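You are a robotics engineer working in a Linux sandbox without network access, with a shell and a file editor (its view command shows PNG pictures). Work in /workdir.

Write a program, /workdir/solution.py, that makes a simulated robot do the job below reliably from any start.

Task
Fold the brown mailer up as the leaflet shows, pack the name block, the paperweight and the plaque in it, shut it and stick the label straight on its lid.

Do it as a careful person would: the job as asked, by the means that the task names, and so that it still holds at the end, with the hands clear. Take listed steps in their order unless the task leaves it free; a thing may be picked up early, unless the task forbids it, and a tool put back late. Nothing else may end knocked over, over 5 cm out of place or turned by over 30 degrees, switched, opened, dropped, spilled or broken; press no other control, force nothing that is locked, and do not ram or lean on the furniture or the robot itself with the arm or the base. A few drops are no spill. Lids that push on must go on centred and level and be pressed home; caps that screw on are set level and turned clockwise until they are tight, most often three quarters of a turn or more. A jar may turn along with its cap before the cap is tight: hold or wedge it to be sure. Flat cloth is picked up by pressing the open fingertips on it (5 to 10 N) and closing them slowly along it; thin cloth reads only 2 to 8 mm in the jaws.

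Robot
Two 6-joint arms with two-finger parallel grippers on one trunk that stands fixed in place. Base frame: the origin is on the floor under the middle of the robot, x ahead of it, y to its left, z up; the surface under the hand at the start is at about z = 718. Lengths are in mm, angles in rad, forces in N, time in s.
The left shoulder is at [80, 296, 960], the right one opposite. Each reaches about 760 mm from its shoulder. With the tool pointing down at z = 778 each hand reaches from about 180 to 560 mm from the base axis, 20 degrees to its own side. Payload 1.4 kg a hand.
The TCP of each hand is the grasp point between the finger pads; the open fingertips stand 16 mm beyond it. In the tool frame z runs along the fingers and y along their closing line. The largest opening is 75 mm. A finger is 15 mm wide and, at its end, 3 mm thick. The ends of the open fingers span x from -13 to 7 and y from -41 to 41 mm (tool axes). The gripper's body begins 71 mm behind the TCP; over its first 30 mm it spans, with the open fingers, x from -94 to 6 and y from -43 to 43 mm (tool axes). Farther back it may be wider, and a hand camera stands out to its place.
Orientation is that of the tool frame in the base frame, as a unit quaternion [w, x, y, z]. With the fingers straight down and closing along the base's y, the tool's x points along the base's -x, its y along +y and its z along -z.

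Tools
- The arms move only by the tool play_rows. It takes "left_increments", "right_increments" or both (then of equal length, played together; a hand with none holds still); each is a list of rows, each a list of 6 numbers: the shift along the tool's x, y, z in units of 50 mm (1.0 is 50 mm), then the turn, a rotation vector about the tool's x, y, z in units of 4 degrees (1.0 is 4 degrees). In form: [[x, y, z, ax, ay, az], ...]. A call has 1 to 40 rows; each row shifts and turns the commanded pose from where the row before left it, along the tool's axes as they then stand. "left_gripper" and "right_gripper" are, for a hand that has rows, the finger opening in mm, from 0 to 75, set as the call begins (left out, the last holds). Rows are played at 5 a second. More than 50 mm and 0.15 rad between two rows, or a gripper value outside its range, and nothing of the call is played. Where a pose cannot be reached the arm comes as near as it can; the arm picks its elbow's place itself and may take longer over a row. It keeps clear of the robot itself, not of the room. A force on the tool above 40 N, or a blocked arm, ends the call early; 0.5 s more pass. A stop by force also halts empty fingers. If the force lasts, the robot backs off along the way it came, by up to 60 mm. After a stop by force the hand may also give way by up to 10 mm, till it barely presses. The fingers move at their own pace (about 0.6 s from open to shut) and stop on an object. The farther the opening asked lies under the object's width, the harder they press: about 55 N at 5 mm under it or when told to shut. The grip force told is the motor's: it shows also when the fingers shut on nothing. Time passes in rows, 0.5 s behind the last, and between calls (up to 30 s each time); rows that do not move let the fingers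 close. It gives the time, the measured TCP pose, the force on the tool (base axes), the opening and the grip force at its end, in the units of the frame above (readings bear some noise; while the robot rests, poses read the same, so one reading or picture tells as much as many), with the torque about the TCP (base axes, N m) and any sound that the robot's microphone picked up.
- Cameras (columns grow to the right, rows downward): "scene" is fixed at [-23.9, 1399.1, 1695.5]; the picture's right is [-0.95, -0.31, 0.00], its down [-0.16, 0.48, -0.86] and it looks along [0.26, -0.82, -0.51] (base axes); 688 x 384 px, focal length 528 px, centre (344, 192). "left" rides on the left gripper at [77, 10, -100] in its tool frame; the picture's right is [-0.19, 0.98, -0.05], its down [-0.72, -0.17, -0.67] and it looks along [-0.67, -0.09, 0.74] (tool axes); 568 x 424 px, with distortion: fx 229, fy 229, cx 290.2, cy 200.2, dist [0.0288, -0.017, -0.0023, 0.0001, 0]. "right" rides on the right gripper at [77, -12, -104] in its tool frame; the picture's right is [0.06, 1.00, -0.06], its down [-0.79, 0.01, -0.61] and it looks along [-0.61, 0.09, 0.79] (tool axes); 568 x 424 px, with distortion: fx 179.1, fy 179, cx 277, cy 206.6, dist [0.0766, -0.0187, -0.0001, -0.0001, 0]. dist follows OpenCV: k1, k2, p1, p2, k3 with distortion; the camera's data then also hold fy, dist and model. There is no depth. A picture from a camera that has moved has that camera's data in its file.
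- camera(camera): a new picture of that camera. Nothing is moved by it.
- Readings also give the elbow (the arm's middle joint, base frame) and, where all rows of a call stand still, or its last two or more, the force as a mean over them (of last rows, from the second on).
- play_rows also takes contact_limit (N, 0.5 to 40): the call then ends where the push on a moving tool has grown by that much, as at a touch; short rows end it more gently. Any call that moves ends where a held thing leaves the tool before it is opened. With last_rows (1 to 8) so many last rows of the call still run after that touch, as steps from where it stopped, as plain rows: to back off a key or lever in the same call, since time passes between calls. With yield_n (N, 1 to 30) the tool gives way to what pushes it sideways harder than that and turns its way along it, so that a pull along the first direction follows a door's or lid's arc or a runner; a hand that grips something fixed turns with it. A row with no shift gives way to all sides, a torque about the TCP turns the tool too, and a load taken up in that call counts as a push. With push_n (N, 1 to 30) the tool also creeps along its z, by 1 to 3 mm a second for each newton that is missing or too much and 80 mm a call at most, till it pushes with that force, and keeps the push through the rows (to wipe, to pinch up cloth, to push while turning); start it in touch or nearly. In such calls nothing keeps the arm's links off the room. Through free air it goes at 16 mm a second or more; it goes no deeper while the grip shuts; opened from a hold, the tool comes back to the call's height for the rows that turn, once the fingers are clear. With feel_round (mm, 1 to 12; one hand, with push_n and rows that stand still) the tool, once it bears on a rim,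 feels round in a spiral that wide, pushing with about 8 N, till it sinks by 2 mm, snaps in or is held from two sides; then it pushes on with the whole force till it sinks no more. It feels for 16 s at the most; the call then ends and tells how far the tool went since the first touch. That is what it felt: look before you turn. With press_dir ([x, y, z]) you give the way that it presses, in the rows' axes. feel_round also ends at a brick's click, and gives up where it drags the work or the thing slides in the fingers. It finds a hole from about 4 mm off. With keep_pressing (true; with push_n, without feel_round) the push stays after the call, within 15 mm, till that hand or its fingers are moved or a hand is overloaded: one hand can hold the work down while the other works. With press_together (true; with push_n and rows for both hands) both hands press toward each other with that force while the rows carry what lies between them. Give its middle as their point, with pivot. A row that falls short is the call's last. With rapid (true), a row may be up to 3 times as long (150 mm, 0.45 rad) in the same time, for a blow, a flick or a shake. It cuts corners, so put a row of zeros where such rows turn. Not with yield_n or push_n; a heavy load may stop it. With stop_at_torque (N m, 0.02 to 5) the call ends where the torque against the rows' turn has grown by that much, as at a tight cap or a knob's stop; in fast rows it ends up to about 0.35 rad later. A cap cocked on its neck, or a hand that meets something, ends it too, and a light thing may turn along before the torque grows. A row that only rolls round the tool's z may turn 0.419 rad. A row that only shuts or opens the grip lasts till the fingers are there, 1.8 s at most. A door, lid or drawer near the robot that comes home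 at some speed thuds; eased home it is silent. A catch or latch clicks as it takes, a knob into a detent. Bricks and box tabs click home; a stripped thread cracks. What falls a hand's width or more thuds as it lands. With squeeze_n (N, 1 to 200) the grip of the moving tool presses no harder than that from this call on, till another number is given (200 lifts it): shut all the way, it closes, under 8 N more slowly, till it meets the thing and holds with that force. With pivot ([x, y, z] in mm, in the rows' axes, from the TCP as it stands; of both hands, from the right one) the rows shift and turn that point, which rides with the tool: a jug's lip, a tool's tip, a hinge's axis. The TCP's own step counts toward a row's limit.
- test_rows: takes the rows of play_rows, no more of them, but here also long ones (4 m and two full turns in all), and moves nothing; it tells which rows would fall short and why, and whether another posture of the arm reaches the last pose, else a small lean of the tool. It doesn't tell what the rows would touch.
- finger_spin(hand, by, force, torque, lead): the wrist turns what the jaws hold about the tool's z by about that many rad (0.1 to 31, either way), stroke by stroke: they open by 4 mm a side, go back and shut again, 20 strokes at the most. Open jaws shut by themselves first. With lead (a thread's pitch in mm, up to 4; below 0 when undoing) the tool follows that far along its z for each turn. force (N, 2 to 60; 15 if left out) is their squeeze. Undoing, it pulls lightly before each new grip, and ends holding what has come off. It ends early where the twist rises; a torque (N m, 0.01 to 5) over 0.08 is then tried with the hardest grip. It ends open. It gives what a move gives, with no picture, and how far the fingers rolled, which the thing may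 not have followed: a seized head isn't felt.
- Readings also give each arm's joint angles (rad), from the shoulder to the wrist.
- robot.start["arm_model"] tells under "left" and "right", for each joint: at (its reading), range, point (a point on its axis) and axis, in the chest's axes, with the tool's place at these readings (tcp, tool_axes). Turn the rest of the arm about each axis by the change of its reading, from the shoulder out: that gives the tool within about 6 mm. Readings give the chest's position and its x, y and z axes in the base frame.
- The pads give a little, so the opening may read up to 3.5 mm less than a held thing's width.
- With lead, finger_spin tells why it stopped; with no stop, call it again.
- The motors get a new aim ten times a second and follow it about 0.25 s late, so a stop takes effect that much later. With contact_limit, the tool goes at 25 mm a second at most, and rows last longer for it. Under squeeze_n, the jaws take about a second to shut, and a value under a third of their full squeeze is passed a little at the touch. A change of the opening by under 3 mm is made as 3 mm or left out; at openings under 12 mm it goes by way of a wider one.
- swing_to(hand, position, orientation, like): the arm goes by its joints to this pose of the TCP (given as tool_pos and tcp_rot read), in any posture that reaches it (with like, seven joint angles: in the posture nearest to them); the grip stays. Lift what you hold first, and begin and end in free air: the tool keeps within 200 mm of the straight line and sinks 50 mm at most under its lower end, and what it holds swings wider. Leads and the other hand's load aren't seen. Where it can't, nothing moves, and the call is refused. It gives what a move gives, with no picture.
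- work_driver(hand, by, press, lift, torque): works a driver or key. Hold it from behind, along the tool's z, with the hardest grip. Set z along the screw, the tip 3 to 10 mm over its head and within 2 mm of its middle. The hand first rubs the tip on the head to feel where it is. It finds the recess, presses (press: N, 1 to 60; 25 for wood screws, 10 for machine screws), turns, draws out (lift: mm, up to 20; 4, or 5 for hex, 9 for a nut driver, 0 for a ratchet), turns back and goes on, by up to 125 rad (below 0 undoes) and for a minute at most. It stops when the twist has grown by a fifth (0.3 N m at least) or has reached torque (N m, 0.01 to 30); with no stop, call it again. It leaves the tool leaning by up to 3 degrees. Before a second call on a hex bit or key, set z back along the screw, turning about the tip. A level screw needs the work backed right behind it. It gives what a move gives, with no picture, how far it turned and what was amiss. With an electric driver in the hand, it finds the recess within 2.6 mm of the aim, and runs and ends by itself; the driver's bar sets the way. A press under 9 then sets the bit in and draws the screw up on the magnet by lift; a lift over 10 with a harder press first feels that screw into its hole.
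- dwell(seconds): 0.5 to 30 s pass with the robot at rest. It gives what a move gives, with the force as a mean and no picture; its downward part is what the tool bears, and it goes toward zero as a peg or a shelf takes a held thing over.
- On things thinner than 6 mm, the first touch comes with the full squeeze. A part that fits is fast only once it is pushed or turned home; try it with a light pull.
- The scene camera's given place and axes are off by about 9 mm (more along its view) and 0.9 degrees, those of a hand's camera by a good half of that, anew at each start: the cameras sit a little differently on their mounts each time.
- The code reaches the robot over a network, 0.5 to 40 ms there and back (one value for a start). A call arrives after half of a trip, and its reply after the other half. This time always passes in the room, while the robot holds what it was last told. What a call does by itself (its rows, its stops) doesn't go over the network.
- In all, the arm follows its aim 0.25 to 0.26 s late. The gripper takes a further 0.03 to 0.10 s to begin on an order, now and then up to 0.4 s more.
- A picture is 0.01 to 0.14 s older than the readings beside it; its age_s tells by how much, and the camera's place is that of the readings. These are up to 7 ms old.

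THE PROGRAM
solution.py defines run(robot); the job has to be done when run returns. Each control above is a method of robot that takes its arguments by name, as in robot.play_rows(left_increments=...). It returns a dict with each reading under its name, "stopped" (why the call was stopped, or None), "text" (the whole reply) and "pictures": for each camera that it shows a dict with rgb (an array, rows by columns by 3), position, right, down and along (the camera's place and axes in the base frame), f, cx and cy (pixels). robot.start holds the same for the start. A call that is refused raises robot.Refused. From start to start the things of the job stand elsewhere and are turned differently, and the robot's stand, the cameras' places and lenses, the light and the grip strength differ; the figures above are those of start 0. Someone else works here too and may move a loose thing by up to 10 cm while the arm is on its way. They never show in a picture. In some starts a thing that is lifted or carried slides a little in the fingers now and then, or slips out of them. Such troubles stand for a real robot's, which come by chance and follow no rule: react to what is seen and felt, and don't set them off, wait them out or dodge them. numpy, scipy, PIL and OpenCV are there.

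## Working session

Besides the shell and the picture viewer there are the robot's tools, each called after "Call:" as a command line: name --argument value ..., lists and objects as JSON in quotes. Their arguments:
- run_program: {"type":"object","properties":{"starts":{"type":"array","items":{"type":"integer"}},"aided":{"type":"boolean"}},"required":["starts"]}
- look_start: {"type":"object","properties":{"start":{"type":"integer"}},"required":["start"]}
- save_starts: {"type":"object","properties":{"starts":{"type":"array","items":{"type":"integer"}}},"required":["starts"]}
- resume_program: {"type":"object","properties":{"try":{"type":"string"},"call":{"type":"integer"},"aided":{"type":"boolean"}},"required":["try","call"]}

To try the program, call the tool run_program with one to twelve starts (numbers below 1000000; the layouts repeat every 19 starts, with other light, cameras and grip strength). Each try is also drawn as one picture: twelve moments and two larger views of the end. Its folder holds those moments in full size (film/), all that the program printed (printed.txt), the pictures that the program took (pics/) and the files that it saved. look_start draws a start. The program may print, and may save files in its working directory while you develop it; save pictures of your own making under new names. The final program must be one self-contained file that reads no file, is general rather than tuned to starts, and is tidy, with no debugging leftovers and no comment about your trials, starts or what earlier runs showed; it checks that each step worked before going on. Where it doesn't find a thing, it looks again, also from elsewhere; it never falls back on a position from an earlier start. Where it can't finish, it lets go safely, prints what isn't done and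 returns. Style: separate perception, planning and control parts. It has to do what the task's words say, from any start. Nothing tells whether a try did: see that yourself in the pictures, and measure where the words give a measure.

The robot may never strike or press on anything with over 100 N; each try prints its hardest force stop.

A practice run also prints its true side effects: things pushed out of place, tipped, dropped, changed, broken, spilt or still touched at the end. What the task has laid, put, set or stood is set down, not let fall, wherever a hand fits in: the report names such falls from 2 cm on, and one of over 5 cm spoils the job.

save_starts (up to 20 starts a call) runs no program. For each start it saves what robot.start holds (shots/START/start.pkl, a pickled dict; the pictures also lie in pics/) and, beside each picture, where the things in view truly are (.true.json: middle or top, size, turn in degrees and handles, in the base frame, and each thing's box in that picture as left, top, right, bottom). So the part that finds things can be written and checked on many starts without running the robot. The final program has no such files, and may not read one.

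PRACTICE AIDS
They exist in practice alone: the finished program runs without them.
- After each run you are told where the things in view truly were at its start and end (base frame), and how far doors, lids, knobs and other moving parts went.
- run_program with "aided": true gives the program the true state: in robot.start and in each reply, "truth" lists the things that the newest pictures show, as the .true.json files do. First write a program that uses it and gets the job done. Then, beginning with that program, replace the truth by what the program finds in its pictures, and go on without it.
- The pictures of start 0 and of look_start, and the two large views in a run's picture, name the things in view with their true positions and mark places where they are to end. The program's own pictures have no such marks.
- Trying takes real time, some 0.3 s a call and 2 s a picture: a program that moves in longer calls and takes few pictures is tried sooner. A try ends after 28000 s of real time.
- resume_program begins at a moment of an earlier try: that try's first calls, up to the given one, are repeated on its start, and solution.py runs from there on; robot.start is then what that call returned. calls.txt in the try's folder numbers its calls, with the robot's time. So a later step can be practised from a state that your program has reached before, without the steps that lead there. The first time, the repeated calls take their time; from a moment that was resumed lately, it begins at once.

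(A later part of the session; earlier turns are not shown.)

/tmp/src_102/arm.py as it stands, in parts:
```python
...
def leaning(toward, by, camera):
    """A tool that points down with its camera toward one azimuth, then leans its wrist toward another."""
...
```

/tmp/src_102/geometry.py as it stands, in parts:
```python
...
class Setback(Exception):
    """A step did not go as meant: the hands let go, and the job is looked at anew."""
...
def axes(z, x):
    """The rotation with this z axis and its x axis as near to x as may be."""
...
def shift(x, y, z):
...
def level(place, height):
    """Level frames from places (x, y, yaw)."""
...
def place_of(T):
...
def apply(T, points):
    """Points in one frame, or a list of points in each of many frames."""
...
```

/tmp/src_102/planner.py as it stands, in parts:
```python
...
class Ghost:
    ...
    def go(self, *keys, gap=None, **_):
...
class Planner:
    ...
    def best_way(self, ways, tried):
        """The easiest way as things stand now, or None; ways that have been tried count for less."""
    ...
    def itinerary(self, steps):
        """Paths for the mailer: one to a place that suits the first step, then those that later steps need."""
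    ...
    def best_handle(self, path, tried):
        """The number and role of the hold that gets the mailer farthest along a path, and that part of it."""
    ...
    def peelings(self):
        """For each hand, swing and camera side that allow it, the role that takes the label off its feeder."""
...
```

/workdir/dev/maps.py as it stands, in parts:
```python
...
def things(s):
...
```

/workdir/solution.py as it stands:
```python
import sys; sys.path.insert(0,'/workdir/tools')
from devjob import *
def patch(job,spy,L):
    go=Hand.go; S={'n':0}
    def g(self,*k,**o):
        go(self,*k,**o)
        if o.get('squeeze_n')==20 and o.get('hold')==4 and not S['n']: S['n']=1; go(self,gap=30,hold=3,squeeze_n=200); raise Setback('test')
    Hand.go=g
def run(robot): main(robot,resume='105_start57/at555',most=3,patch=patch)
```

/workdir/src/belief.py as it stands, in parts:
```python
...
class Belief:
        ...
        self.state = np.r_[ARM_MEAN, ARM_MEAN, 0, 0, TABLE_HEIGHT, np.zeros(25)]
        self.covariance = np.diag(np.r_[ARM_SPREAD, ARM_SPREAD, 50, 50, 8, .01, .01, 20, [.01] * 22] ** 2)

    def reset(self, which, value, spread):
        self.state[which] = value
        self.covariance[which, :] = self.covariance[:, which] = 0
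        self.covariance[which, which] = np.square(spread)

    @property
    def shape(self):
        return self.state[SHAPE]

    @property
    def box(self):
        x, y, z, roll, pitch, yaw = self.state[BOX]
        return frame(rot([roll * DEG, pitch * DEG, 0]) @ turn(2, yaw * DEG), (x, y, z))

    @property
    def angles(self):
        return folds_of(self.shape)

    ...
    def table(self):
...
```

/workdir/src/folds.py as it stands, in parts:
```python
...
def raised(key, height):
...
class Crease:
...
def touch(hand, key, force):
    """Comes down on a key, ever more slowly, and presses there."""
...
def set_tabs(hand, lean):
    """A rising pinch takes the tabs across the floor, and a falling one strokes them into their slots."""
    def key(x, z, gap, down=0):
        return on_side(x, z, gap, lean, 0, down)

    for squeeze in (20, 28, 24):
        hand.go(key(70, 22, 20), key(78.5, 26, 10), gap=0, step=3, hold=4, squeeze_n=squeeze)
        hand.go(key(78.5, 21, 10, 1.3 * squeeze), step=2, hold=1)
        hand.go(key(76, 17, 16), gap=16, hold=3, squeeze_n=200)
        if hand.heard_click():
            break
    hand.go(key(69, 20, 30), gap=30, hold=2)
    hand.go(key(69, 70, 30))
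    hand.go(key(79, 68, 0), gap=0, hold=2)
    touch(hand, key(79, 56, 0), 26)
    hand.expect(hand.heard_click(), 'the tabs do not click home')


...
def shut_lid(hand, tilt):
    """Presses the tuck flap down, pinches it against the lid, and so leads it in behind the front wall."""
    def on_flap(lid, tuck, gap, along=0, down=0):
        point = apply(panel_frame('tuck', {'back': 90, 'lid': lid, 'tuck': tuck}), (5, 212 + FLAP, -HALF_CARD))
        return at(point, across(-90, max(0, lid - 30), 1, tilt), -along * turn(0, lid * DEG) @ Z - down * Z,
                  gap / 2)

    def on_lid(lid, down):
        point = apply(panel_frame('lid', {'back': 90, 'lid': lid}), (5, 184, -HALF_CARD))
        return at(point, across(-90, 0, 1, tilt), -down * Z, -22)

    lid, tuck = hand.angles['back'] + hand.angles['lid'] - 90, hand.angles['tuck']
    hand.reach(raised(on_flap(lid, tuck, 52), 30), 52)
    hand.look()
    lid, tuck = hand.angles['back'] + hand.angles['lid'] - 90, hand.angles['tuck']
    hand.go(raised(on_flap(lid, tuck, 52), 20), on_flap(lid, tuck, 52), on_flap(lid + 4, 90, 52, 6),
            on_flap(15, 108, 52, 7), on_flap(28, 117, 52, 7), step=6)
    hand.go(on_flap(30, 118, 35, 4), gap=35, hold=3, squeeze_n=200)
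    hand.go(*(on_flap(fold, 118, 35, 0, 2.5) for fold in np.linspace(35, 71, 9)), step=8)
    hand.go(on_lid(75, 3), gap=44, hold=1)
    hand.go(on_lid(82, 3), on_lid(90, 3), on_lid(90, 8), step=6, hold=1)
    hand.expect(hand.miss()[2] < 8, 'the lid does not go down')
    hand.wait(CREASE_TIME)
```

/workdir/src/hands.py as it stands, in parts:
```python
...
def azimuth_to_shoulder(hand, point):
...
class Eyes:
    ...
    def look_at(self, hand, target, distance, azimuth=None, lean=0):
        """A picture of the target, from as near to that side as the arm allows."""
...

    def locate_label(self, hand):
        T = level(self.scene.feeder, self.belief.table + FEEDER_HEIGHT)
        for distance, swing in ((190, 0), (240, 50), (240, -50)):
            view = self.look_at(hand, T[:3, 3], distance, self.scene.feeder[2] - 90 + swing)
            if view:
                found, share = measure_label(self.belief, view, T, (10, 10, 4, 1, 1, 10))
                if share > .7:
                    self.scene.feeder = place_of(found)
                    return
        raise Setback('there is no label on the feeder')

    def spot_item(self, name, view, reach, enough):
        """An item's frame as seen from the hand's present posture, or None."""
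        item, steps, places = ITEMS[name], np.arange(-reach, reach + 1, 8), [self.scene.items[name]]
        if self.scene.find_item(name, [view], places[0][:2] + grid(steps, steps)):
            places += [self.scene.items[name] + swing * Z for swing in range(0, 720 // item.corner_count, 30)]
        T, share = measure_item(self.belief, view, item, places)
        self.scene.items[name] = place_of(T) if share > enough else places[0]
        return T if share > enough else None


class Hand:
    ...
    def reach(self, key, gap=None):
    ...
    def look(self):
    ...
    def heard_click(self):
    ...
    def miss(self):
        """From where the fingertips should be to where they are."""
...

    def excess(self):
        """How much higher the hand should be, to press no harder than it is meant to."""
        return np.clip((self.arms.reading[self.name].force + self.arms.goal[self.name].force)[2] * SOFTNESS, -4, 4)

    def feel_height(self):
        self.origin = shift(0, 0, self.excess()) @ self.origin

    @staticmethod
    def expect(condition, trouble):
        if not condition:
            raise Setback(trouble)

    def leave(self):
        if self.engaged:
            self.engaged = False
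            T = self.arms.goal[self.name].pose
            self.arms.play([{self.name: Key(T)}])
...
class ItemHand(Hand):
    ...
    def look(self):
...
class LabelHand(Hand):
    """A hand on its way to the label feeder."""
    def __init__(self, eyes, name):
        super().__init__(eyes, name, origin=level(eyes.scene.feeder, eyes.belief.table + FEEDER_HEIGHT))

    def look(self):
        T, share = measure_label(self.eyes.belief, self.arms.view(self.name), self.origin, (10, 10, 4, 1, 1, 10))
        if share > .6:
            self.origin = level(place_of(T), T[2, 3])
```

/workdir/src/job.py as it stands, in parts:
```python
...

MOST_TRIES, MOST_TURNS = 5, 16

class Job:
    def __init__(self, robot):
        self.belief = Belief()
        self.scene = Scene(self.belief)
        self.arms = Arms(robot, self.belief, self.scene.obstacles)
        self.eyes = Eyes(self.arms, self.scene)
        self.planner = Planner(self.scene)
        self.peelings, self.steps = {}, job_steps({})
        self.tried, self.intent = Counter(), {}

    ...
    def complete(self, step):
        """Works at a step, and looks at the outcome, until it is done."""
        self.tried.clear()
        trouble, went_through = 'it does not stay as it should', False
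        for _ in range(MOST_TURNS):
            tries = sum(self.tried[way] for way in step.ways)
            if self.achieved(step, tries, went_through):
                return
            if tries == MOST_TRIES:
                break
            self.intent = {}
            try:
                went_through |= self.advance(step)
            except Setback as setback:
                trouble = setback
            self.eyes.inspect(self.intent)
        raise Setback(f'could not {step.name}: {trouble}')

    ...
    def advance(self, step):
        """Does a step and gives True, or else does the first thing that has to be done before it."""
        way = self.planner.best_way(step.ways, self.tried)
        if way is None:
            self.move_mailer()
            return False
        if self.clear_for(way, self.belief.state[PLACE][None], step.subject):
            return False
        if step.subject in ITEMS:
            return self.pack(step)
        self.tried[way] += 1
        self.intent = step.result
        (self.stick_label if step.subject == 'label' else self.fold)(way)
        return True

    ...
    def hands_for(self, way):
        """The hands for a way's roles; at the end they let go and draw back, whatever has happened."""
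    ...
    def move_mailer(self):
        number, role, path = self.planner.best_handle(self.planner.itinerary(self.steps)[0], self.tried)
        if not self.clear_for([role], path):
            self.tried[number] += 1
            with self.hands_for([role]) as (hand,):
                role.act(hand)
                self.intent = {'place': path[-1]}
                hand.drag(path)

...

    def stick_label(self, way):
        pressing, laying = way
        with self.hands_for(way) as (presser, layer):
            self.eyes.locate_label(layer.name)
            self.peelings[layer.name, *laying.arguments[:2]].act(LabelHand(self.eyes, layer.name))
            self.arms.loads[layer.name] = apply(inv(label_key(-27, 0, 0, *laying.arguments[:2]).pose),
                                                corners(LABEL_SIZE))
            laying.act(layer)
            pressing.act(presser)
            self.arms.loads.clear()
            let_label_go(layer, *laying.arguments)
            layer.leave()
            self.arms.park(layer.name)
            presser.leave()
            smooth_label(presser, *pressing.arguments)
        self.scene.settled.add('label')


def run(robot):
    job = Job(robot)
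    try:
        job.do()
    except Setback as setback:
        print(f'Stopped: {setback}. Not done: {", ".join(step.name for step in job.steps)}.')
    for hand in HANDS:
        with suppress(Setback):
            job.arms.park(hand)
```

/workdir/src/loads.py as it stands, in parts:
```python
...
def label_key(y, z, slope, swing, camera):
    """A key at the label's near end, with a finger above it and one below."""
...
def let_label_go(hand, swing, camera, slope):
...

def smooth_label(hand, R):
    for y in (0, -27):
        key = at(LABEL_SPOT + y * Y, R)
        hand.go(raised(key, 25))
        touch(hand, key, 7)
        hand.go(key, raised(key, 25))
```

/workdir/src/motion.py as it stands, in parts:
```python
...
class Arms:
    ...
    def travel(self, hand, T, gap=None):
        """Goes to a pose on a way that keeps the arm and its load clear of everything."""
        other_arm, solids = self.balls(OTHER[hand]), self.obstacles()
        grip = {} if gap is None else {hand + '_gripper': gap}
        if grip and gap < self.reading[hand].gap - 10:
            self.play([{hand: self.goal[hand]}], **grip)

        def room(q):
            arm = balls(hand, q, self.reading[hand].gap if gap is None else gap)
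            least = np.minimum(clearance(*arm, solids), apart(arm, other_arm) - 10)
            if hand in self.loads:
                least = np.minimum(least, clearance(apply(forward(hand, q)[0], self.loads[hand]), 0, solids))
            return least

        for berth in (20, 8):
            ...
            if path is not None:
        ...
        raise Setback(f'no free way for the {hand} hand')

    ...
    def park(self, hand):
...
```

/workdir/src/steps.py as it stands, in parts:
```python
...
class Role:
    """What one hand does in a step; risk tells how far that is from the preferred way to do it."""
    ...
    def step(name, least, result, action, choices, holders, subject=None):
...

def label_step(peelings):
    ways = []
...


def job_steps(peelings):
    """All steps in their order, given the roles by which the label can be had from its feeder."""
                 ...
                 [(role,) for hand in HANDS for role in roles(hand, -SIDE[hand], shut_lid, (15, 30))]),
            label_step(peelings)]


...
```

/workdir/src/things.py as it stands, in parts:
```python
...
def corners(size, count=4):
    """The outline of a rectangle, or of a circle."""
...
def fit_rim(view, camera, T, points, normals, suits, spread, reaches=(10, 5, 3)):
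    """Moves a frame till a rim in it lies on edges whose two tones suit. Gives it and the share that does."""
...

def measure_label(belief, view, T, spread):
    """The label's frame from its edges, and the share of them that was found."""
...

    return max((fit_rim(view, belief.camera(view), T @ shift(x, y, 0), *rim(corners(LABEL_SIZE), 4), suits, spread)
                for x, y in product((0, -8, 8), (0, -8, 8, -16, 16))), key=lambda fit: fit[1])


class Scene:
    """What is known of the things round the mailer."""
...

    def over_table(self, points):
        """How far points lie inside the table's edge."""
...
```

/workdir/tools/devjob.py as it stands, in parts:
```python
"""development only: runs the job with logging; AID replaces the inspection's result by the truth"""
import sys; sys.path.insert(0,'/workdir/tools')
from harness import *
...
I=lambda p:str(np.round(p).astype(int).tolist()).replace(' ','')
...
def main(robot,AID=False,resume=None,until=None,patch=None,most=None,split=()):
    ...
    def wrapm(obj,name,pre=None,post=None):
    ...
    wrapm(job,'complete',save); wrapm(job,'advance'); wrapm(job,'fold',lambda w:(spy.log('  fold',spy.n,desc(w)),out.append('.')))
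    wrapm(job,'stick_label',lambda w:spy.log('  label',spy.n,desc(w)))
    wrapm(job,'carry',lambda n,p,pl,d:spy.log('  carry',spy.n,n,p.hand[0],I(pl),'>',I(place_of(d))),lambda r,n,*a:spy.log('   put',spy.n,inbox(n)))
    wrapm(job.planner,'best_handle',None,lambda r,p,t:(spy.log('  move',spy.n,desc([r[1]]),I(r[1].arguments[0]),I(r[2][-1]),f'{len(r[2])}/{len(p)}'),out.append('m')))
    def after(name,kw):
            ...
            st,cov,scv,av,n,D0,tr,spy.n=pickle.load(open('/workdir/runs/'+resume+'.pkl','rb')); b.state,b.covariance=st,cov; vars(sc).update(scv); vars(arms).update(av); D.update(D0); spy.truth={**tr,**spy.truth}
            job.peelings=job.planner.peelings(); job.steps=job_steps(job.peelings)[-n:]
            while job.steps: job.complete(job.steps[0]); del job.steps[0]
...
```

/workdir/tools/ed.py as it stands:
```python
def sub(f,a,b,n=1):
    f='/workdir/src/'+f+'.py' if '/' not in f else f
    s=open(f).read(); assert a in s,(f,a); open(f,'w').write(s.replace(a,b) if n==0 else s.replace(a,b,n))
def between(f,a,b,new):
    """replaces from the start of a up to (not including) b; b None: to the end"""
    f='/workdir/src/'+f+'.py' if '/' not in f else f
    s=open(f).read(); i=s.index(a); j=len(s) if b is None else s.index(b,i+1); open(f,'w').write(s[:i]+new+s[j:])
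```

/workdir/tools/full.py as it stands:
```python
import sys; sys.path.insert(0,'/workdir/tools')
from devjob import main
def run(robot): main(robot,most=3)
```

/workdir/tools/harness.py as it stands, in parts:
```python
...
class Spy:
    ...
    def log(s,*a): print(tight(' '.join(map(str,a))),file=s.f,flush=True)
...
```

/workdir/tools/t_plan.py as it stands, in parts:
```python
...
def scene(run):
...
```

View /workdir/runs/107_start57/film.png

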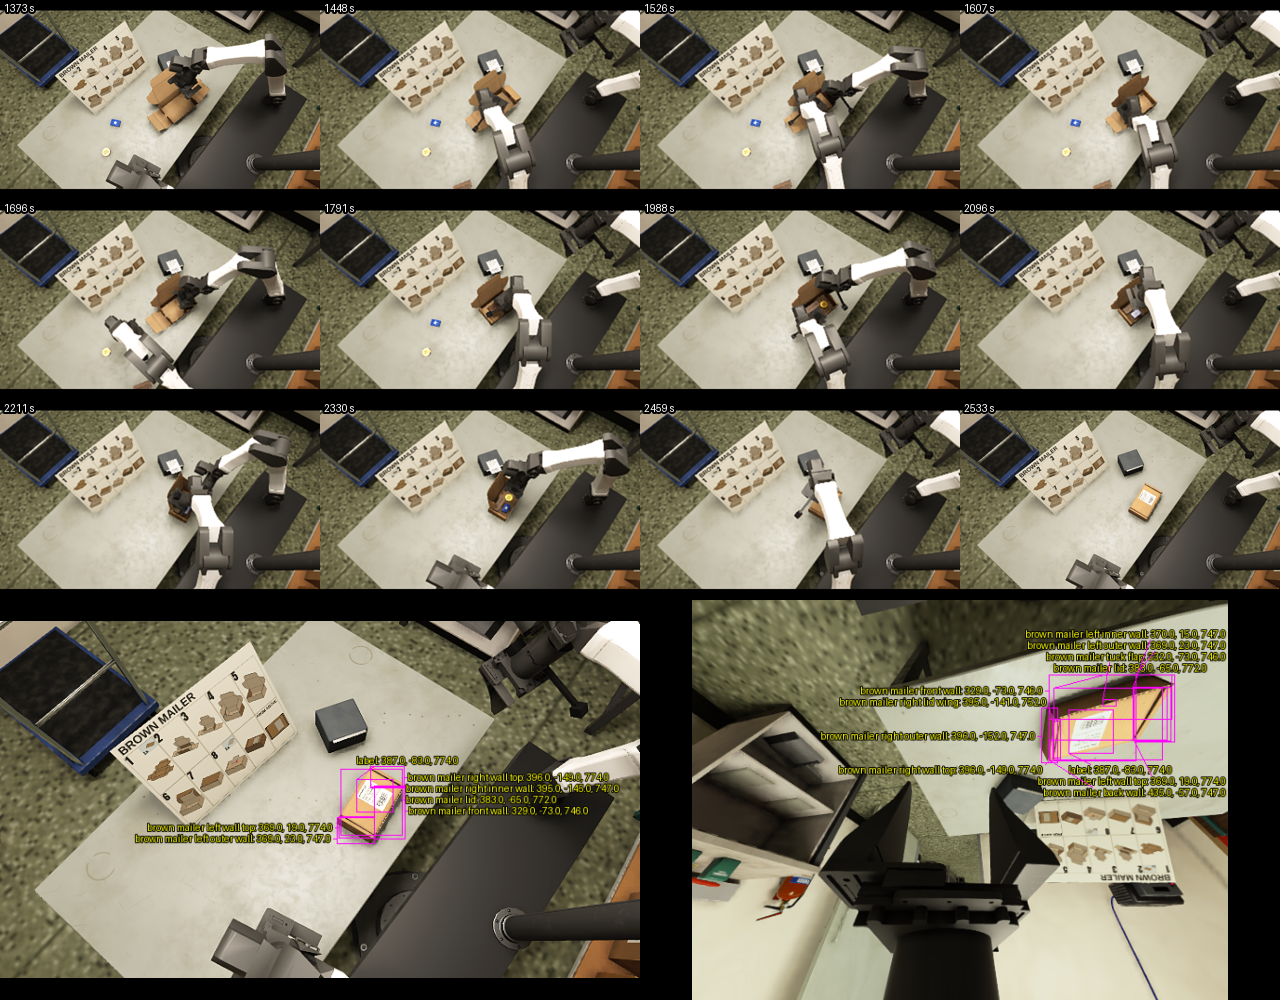

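```bash
cd /workdir && cat src/planner.py
```

```text
from steps import *

# ======================================================================================================
# Planning: where the mailer has to lie for each step, and how it gets there
# ======================================================================================================

PLACES = grid(np.arange(220, 561, 20), np.arange(-260, 321, 20), np.arange(-180, 180, 10))
PLACE_STEP, PLACE_UNITS = PLACES[1, 1, 1] - PLACES[0, 0, 0], np.array([1, 1, 200 * DEG])
NEIGHBOURS = grid(*[(-1, 0, 1)] * 3)
STRIDES = norm(NEIGHBOURS * PLACE_STEP * PLACE_UNITS)
LID_ACTIONS = fold_back, bend_wing, crimp_wing, bend_tuck, shut_lid
AMPLE, MOVE_COST, NEVER = 20, 200, 1e6


class Ghost:
    """Stands in for a hand, and only notes where an action would take it."""

    def __init__(self, angles):
        self.angles, self.track, self.gap = angles, [], 0

    def reach(self, key, gap=None):
        self.go(key, gap=gap)

    def go(self, *keys, gap=None, **_):
        self.gap = self.gap if gap is None else gap
        self.track += [(key, self.gap) for key in keys]

    def grip(self, *_):
        self.gap = 0

    def miss(self):
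        return np.zeros(3)

    def __getattr__(self, _):
        return lambda *_: None


def rehearse(role, angles):
    """The keys of a role that differ enough to need a check each, with the fingers' gap; the last one first."""
    ghost = Ghost(angles if role.mirror > 0 else swap_sides(angles))
    role.act(ghost)
    traits = np.array([np.r_[apply(key.pose, [fingertip(), -WRIST_TO_TCP]).ravel(), 4 * key.force, gap]
                       for key, gap in ghost.track])
    chosen = [len(traits) - 1]
    while (distance := norm(traits[:, None] - traits[chosen]).min(1)).max() > 35:
        chosen.append(distance.argmax())
    return [ghost.track[i] for i in chosen]


def open_lid(angles):
    """The lid with its flaps as solids in the mailer's frame, while it stands up."""
    if angles.get('back', 0) < 60 or angles['lid'] > 60:
        return []
    return [panel for name, panel in zip(NAMES, panel_solids(np.eye(4), angles)) if hangs_on(name, 'lid')]


def nearest_cell(place):
    offsets = PLACES - place
    offsets[..., 2] = wrap(offsets[..., 2])
    return np.unravel_index(norm(offsets * PLACE_UNITS).argmin(), PLACES.shape[:3])


def descend(start, cost, toll):
    """The path of places along which the cost falls most steeply."""
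    cell, moves = nearest_cell(start), NEIGHBOURS.reshape(-1, 3).astype(int)
    path = [np.r_[PLACES[cell][:2], start[2] + wrap(PLACES[cell][2] - start[2])]]
    while True:
        around = (cell + moves) % cost.shape
        onward = (cost + toll)[tuple(around.T)] + STRIDES.ravel()
        if onward.min() > cost[cell] + .01:
            break
        cell = tuple(around[onward.argmin()])
        path.append(path[-1] + moves[onward.argmin()] * PLACE_STEP)
    path = np.array([start, *path[1:-1], path[-1]])
    path[1:-1] = (path[:-2] + path[1:-1] + path[2:]) / 3
    return resample(path, norm(np.diff(path, axis=0) * PLACE_UNITS), 12)


def alike(name, places):
    """For each place of an item, those that can't be told from it."""
    return places[..., None, :] + np.outer(np.arange(0, 360, 180 if ITEMS[name].corner_count == 4 else 20), Z)


class Planner:
    def __init__(self, scene):
        self.scene, self.belief = scene, scene.belief
        self.known_maps = {}

    def role_ease(self, role, angles, origins, solids=None):
        """The room to spare (mm; below 0: impossible) for a role at many origins, and its postures there."""
        ease, postures, orders = np.full(len(origins), float(AMPLE)), [], []
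        for key, gap in rehearse(role, angles):
            live, (q, asked) = ease > 0, np.zeros((2, len(origins), 6))
            T, force = placed(key, origins[live], role.mirror)
            q[live], margin = inverse(role.hand, T)
            asked[live] = loaded(role.hand, q[live], force) - self.belief.joint_errors(role.hand)
            margin = np.minimum(margin, np.minimum(asked - LIMITS[0], LIMITS[1] - asked)[live].min(-1) - .03)
            tips = apply(T, [fingertip()])[:, 0]
            borne = np.where(tips[:, 2] < self.belief.table + 5, self.scene.over_table(tips) - 8 - gap / 2, AMPLE)
            ease[live] = np.min([ease[live], 150 * margin, borne], 0)
            postures.append((q, gap))
            orders.append(asked)
        lid = [] if role.action in LID_ACTIONS else open_lid(angles)
        for (q, gap), asked in zip(postures, orders):
            live = ease > 0
            centres, radii = balls(role.hand, q[live], gap)
            above = (centres[..., 2] - radii)[:, 2 * len(FINGER_BALLS):].min(-1) - self.belief.table
            ease[live] = np.min([ease[live], clearance(centres, radii, solids or self.scene.fixtures()) - 5, 3 * above,
                                 clearance(*balls(role.hand, asked[live], gap), TRUNK) - 6,
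                                 clearance(apply(np.linalg.inv(origins[live]), centres), radii, lid) + 10], 0)
        return ease, postures

    def way_eases(self, ways, angles, origins, enough=np.inf):
        """The room to spare for each way (one role, or a worker and a holder) at each origin."""
        known = {role: self.role_ease(role, angles, origins) for role in {role for way in ways for role in way}}
        eases = np.array([np.min([known[role][0] for role in way], 0) for way in ways])
        served = np.zeros(len(origins), bool)
        for ease, (worker, *holders) in zip(eases, ways):
            ease[served] = 0
            for holder, (q, gap) in product(holders, known[worker][1]):
                live, (held, held_gap) = ease > 0, known[holder][1][0]
                if live.any():
                    distance = apart(balls(worker.hand, q[live], gap), balls(holder.hand, held[live], held_gap))
                    ease[live] = np.minimum(ease[live], 3 * distance)
            served |= ease > enough
        return eases

    def best_way(self, ways, tried):
        """The easiest way as things stand now, or None; ways that have been tried count for less."""
        eases = self.way_eases(ways, self.belief.angles, self.belief.box[None])[:, 0]
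        merit = np.where(eases > 0, np.minimum(eases, 6 + eases / 10) - [risk_of(way) + 2 * tried[way] for way in ways], -NEVER)
        return ways[merit.argmax()] if eases.max() > 0 else None

    def mailer_rim(self, places, angles):
        points = folded(panel_frames(np.eye(4), angles), EDGE_PANEL, EDGE_POINT)[EDGE_BEYOND < 0]
        return apply(level(places, self.belief.box[2, 3]), points[::4])

    def maps(self, step, angles):
        """For all places: the mailer's distance from fixtures and from falling, and the step's least risk."""
        if step.name not in self.known_maps:
            boxes = level(PLACES, self.belief.box[2, 3])
            room = np.minimum(clearance(self.mailer_rim(PLACES, angles), 0, self.scene.fixtures()),
                              self.scene.over_table(apply(boxes, corners(np.array([150, 90, 0])))).min(-1))
            ways, risk = sorted(step.ways, key=risk_of), np.full(room.shape, NEVER)
            eases = self.way_eases(ways, angles, boxes[room > 10], 6).T
            risks = [risk_of(way) for way in ways] + 8 * (6 - eases).clip(0)
            risk[room > 10] = np.where(eases > 1, risks, NEVER).min(1)
            self.known_maps[step.name] = room, risk
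        return self.known_maps[step.name]

    def itinerary(self, steps):
        """Paths for the mailer: one to a place that suits the first step, then those that later steps need."""
        angles, stages = self.belief.angles, []
        self.known_maps.pop(steps[0].name, None)
        for step in steps:
            stages.append((*self.maps(step, angles), MOVE_COST * (5 if angles['lid'] > 60 else 1)))
            angles = {**angles, **step.result}
        if stages[0][1].min() == NEVER:
            raise Setback(f'there is no room to {steps[0].name}')
        rim_points = self.mailer_rim(PLACES, self.belief.angles)
        crowding = sum(clearance(rim_points, 0, [item]) < 15 for item in self.scene.item_solids())
        ahead, tables = np.zeros(PLACES.shape[:3]), []
        for room, risk, move_cost in reversed(stages):
            doubt = 1 - ndimage.uniform_filter((risk < 12) * 1., 3, mode=('constant', 'constant', 'wrap'))
            there = ahead + 20 * risk + 300 * doubt + 2 * np.clip(35 - room, 0, None)
            toll = 25 * crowding + 10 * np.clip(20 - room, 0, None) + 1
            toll[[0, -1]] = toll[:, [0, -1]] = NEVER
            via = there
            for _ in range(40):
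                via = np.minimum(via, ndimage.grey_erosion(via + toll, structure=-STRIDES, mode='wrap'))
            ahead = np.minimum(there, via + move_cost) - there.min()
            tables.insert(0, (via, toll, there > via + move_cost))
        place, paths = self.belief.state[PLACE], []
        for cost, toll, worth_moving in tables:
            if not paths or worth_moving[nearest_cell(place)]:
                paths.append(descend(place, cost, toll))
                place = paths[-1][-1]
        return paths

    def best_handle(self, path, tried):
        """The number and role of the hold that gets the mailer farthest along a path, and that part of it."""
        boxes, angles = level(path, self.belief.box[2, 3]), self.belief.angles
        options = []
        for number, handle in enumerate(handles(angles)):
            ease = self.role_ease(handle.role, angles, boxes)[0]
            count = np.r_[ease > 3, False].argmin()
            if count > 1:
                tips = placed(rehearse(handle.role, angles)[0][0], boxes[:count], handle.role.mirror).pose[:, :3, 3]
                twist = handle.drag * abs(np.diff(path[:count, 2])) * DEG
                grip = np.minimum(1, (norm(np.diff(tips, axis=0)) + 1) / (twist + 1)).sum()
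                options.append((grip * .6 ** tried[number] + ease[:count].min() / AMPLE, number, handle, count))
        if not options:
            raise Setback('neither hand can move the mailer')
        _, number, handle, count = max(options, key=lambda option: option[0])
        return number, handle.role, path[:count]

    def items_in_the_way(self, way, path):
        """The loose things that the hands or the mailer would touch."""
        angles, boxes = self.belief.angles, level(path, self.belief.box[2, 3])
        swept = [balls(role.hand, q, gap) for role in way for q, gap in self.role_ease(role, angles, boxes)[1]]
        names = []
        for name, item in zip(self.scene.items, self.scene.item_solids()):
            distances = clearance(self.mailer_rim(path, angles), 0, [item])
            if distances.min() < min(distances[0] - 5, 8) or min(clearance(*arm, [item]).min() for arm in swept) < 5:
                names.append(name)
        return names

    def pick_eases(self, name, putter, places):
        """The room to spare for taking or leaving an item at some places, held as a role that sets it down."""
        solids = (self.scene.fixtures() + self.scene.item_solids(but=name)
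                  + [panel for panel in panel_solids(self.belief.box, self.belief.angles)
                     if panel[0][2, 3] > self.belief.table + 8])
        origins = level(places.reshape(-1, 3), self.belief.table)
        picker = Role(putter.hand, 1, pick_up, putter.arguments[0])
        return self.role_ease(picker, {}, origins, solids)[0].reshape(places.shape[:-1])

    def best_pick(self, name, putters):
        """Of some roles that set an item down, the one for which it is easiest to get, and its place; or None."""
        places = alike(name, self.scene.items[name])
        eases = np.array([self.pick_eases(name, putter, places) for putter in putters])
        putter, place = np.unravel_index(eases.argmax(), eases.shape)
        return (putters[putter], places[place]) if eases.max() > 1 else None

    def distance_from_mailer(self, spots, places):
        shadow = folded(panel_frames(np.eye(4), self.belief.angles), FACE_PANEL, FACE_POINT)[::3]
        return spatial.KDTree(apply(level(places, 0), shadow)[..., :2].reshape(-1, 2)).query(spots[:, :2])[0]

    def best_parking(self, name, packers, paths):
        """A role that puts an item aside, and the places from and to which it takes it; or None.

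        The new place is clear of the first path; if it can be, also of the others, and handy for a packer."""
        spots = self.scene.spots(25)
        spots = np.c_[spots, np.full(len(spots), self.belief.table + 10)]
        others = self.scene.fixtures() + self.scene.item_solids(but=name)
        spots = spots[np.min([self.scene.over_table(spots), clearance(spots[:, None], 0, others),
                              self.distance_from_mailer(spots, paths[0])], 0) > 55]
        places = spots[:, None] * [1, 1, 0] + np.outer(np.arange(0, 360, 20), Z)
        starts = alike(name, self.scene.items[name])
        handy = np.max([self.pick_eases(name, packer, places) for packer in packers], 0).clip(0, 12)
        handy = np.max([np.roll(handy, round(yaw / 20), 1) for yaw in (starts - starts[0])[:, 2]], 0)
        merit = (self.distance_from_mailer(spots, np.vstack(paths))[:, None].clip(0, 170) + 6 * handy
                 + clearance(spots[:, None], 0, others)[:, None].clip(0, 120) / 2
                 - norm((places - starts[0])[..., :2]) / 10)
        options = []
        for putter in parking_roles(name):
            taking = self.pick_eases(name, putter, starts)
            if taking.max() > 1 and (leaving := self.pick_eases(name, putter, places)).max(initial=0) > 6:
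                worth = np.where(leaving > 6, merit + 2 * leaving, -NEVER) + 5 * taking.max() - 10 * putter.risk
                options.append((worth.max(), putter, starts[taking.argmax()], places.reshape(-1, 3)[worth.argmax()]))
        return max(options, key=lambda option: option[0])[1:] if options else None

    def peelings(self):
        """For each hand, swing and camera side that allow it, the role that takes the label off its feeder."""
        origin, solids = level([self.scene.feeder], self.belief.table + FEEDER_HEIGHT), self.scene.fixtures(False)
        eases = {role: self.role_ease(role, {}, origin, solids)[0][0] for hand in HANDS
                 for role in roles(hand, 1, peel_label, (0, 20, -20, 35, 45), (1, -1), (27, 17, 37, 47, 55))}
        enough = np.clip(max(eases.values()) - 2, 0, 8)
        return {(role.hand, *role.arguments[:2]): role for role in reversed(eases) if eases[role] > enough}
```

```bash
cd /workdir && cat > /tmp/e.py <<'EOF'
import sys; sys.path.insert(0,'/workdir/tools')
from ed import *
between('folds','    for squeeze in (20, 28, 24):','    hand.go(key(69, 20, 30)','''    hand.go(key(70, 22, 20), key(78.5, 26, 10), gap=0, step=3, hold=4, squeeze_n=20)
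    hand.settle(X)
    for squeeze in (20, 26, 16):
        hand.go(key(78.5, 26, 10), gap=0, hold=4, squeeze_n=squeeze)
        hand.go(key(78.5, 22, 10, 1.3 * squeeze), step=2, hold=1)
        hand.go(key(76, 19, 15), gap=15, hold=3, squeeze_n=200)
        if hand.heard_click():
            break
        hand.go(key(76, 26, 15))
''')
sub('folds','hand.go(key(79, 68, 0), gap=0, hold=2)','hand.go(key(81.5, 68, 0), gap=0, hold=2)')
sub('folds','touch(hand, key(79, 56, 0), 26)','touch(hand, key(81.5, 56, 0), 25)')
between('folds',"    hand.go(raised(on_flap(lid, tuck, 52), 20)","    hand.go(on_lid(75, 3)",'''    pinched = max(lid + 6, 30)
    hand.go(raised(on_flap(lid, tuck, 52), 20), on_flap(lid, tuck, 52), on_flap(lid + 4, 90, 52, 6),
            on_flap(max(lid + 4, 15), 108, 52, 7), on_flap(pinched - 2, 117, 52, 7), step=6)
    hand.go(on_flap(pinched, 118, 35, 4), gap=35, hold=3, squeeze_n=200)
    hand.go(*(on_flap(fold, 118, 35, 0, 2.5) for fold in np.linspace(pinched + 5, 71, 9)), step=8)
''')
sub('hands','''    @staticmethod
    def expect''','''    def settle(self, axis):
        """Takes the work to be where it has drawn the fingers to, along one of its axes."""
        direction = self.origin[:3, :3] @ axis
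        self.origin = shift(*direction * np.clip(self.miss() @ direction, -6, 6)) @ self.origin

    @staticmethod
    def expect''')
sub('motion',"grip = {} if gap is None else {hand + '_gripper': gap}","gap = None if hand in self.loads else gap\n        grip = {} if gap is None else {hand + '_gripper': gap}")
between('hands','    def locate_label','    def spot_item','''    def spot_label(self, hand, T, azimuth):
        """The label's frame, if it lies near T; else None."""
        for distance, swing in ((190, 0), (240, 50), (240, -50)):
            view = self.look_at(hand, T[:3, 3], distance, azimuth + swing)
            if view:
                found, share = measure_label(self.belief, view, T)
                if share > .7:
                    return found
        return None

    def locate_label(self, hand):
        found = self.spot_label(hand, self.scene.label_frame, self.scene.feeder[2] - 90)
        if found is None:
            raise Setback('there is no label on the feeder')
        self.scene.feeder = place_of(found)

''')
sub('hands',"origin=level(eyes.scene.feeder, eyes.belief.table + FEEDER_HEIGHT))","origin=eyes.scene.label_frame)")
sub('hands',"self.origin, (10, 10, 4, 1, 1, 10))","self.origin)")
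sub('things',"def measure_label(belief, view, T, spread):","def measure_label(belief, view, T):")
between('things',"    return max((fit_rim(view, belief.camera(view), T @ shift(x","class Scene","""    camera, edges = belief.camera(view), rim(corners(LABEL_SIZE), 4)
    return max((fit_rim(view, camera, T @ shift(x, y, 0), *edges, suits, (10, 10, 4, 1, 1, 10))
                for x, y in product((0, -8, 8), (0, -8, 8, -16, 16))), key=lambda fit: fit[1])


""")
sub('things','''    def over_table''','''    @property
    def label_frame(self):
        return level(self.feeder, self.belief.table + FEEDER_HEIGHT)

    def over_table''')
sub('planner',"level([self.scene.feeder], self.belief.table + FEEDER_HEIGHT)","self.scene.label_frame[None]")
between('loads','def smooth_label',None,'''def smooth_label(hand, R):
    hand.reach(at(LABEL_SPOT + 30 * Z, R), 0)
    hand.look()
    for x, y in ((0, 0), (-8, 14), (-18, 30), (18, 30), (8, -14), (18, -30), (-18, -30)):
        key = at(LABEL_SPOT + [x, y, 0], R)
        touch(hand, key, 7)
        hand.go(key, raised(key, 12))
''')
between('steps','def label_step','def job_steps','''def label_hold(role):
    """The hand, swing and camera side with which a role holds the label."""
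    return role.hand, *role.arguments[:2]


def label_steps(peelings):
    def pressers(hand, action):
        return [Role(hand, 1, action, leaning(toward, lean, toward))
                for lean, toward in product((30, 45), 90 + SIDE[hand] * np.array([90, 55, 120]))]

    layers = [Role(hand, 1, lay_label, swing, camera, slope, risk=(abs(swing) + slope) / 10)
              for (hand, swing, camera), slope in product(peelings, (42, 52))]
    holders = {hand: pressers(OTHER[hand], press_label) for hand in HANDS}
    return [Step('stick the label on', 'label', {}, {},
                 [(holder, layer) for layer in layers for holder in holders[layer.hand]]),
            Step('press the label down', 'glue', {}, {},
                 [(role,) for hand in HANDS for role in pressers(hand, smooth_label)])]


''')
sub('steps','label_step(peelings)]','*label_steps(peelings)]')
sub('planner',"{(role.hand, *role.arguments[:2]): role","{label_hold(role): role")
sub('planner',"def best_handle(self, path, tried):","def best_handle(self, path, tried, busy):")
sub('planner',"if count > 1:","if count > 1 and handle.role.hand not in busy:")
sub('job',"        number, role, path = self.planner.best_handle(self.planner.itinerary(self.steps)[0], self.tried)","        path = self.planner.itinerary(self.steps)[0]\n        number, role, path = self.planner.best_handle(path, self.tried, self.arms.loads)")
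between('job','    def stick_label','def run','''    def stick_label(self, way):
        pressing, laying = way
        with self.hands_for(way) as (presser, layer):
            if not self.label_hold:
                self.take_label(label_hold(laying))
            laying.act(layer)
            self.label_hold, self.arms.loads = None, {}
            with suppress(Setback):
                pressing.act(presser)
            let_label_go(layer, *laying.arguments)
            layer.leave()
        self.check_label(presser.name)

    def take_label(self, hold):
        hand, *style = hold
        self.eyes.locate_label(hand)
        self.peelings[hold].act(LabelHand(self.eyes, hand))
        self.label_hold = hold
        self.arms.loads[hand] = apply(inv(label_key(-27, 0, 0, *style).pose), corners(LABEL_SIZE))

    def check_label(self, hand):
        meant = self.belief.box @ shift(*LABEL_SPOT)
        self.arms.park(OTHER[hand])
        found = self.eyes.spot_label(hand, meant, azimuth_to_shoulder(hand, meant[:3, 3]))
        if found is None or abs(place_of(inv(meant) @ found)[2]) > 10:
            raise Setback('the label does not lie straight on the lid')


''')
sub('job',"self.tried, self.intent = Counter(), {}","self.tried, self.intent, self.label_hold = Counter(), {}, None")
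sub('job',"        way = self.planner.best_way(step.ways, self.tried)","        ways = [way for way in step.ways if not self.label_hold or label_hold(way[-1]) == self.label_hold]\n        way = self.planner.best_way(ways, self.tried)")
sub('job',"trouble, went_through = 'it does not stay as it should', False","troubles, went_through = set(), False")
sub('job',"trouble = setback","troubles.add(str(setback))")
sub('job',"raise Setback(f'could not {step.name}: {trouble}')","raise Setback(f'could not {step.name}: {\"; \".join(troubles) or \"it does not stay as it should\"}')")
sub('job',"MOST_TRIES, MOST_TURNS = 5, 16","MOST_TRIES, MOST_TURNS = 6, 16")
sub('/workdir/tools/devjob.py',"lambda r,p,t:(spy.log('  move'","lambda r,p,t,b:(spy.log('  move'")
sub('/workdir/tools/devjob.py',"22-len","23-len",0)
sub('/workdir/tools/devjob.py',"job_steps(job.peelings)[-n:]","job_steps(job.peelings)[-n-(int(resume[:3])<108):]")
sub('/workdir/tools/devjob.py',"    wrapm(job,'stick_label'","    wrapm(eyes,'spot_label',None,lambda r,h,T,a:spy.log('   label',spy.n,r is not None and I(np.r_[place_of(inv(T)@r),r[2,3]-T[2,3]])))\n    wrapm(job,'stick_label'")
EOF
python /tmp/e.py
cat > tools/build.py <<'EOF'
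"""concatenates src into one self-contained file"""
import re,sys
ORDER='geometry arm mailer sight shape belief things route motion hands folds loads steps planner job'.split()
HEAD='''"""Folds the mailer, packs the three things in it, shuts it and sticks the label on its lid.

Perception keeps one estimate of the arms' errors and of the mailer's place and folds, and finds the other
things. Control takes the soft arms to true poses and knows each action of a hand. Planning picks for each
step the hands, their postures and the mailer's place on the table. The job goes through the steps, looks at
the outcome of each, and repeats it where needed.
"""
'''
parts=[re.sub(r'\Afrom \w+ import \*\n+','',open(f'/workdir/src/{m}.py').read()).strip('\n') for m in ORDER]
text=HEAD+'\n\n\n'.join(parts)+'\n'
out=sys.argv[1] if len(sys.argv)>1 else '/workdir/solution.py'
open(out,'w').write(text); compile(text,out,'exec')
import ast,collections
names=collections.Counter(n.name for n in ast.parse(text).body if hasattr(n,'name'))
print(len(text.splitlines()),'lines; long:',sum(len(l)>120 for l in text.splitlines()),'dups:',[n for n,c in names.items() if c>1])
EOF
python tools/build.py /tmp/built.py && cp tools/full.py solution.py && sed -i 's/most=3/most=4/' solution.py && python - <<'EOF'
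import sys; sys.path.insert(0,'/workdir/src')
from job import *
print([s.name for s in job_steps({})][-4:])
EOF
```

```text
2579 lines; long: 2 dups: []
['bend the tuck flap', 'shut the lid', 'stick the label on', 'press the label down']
```

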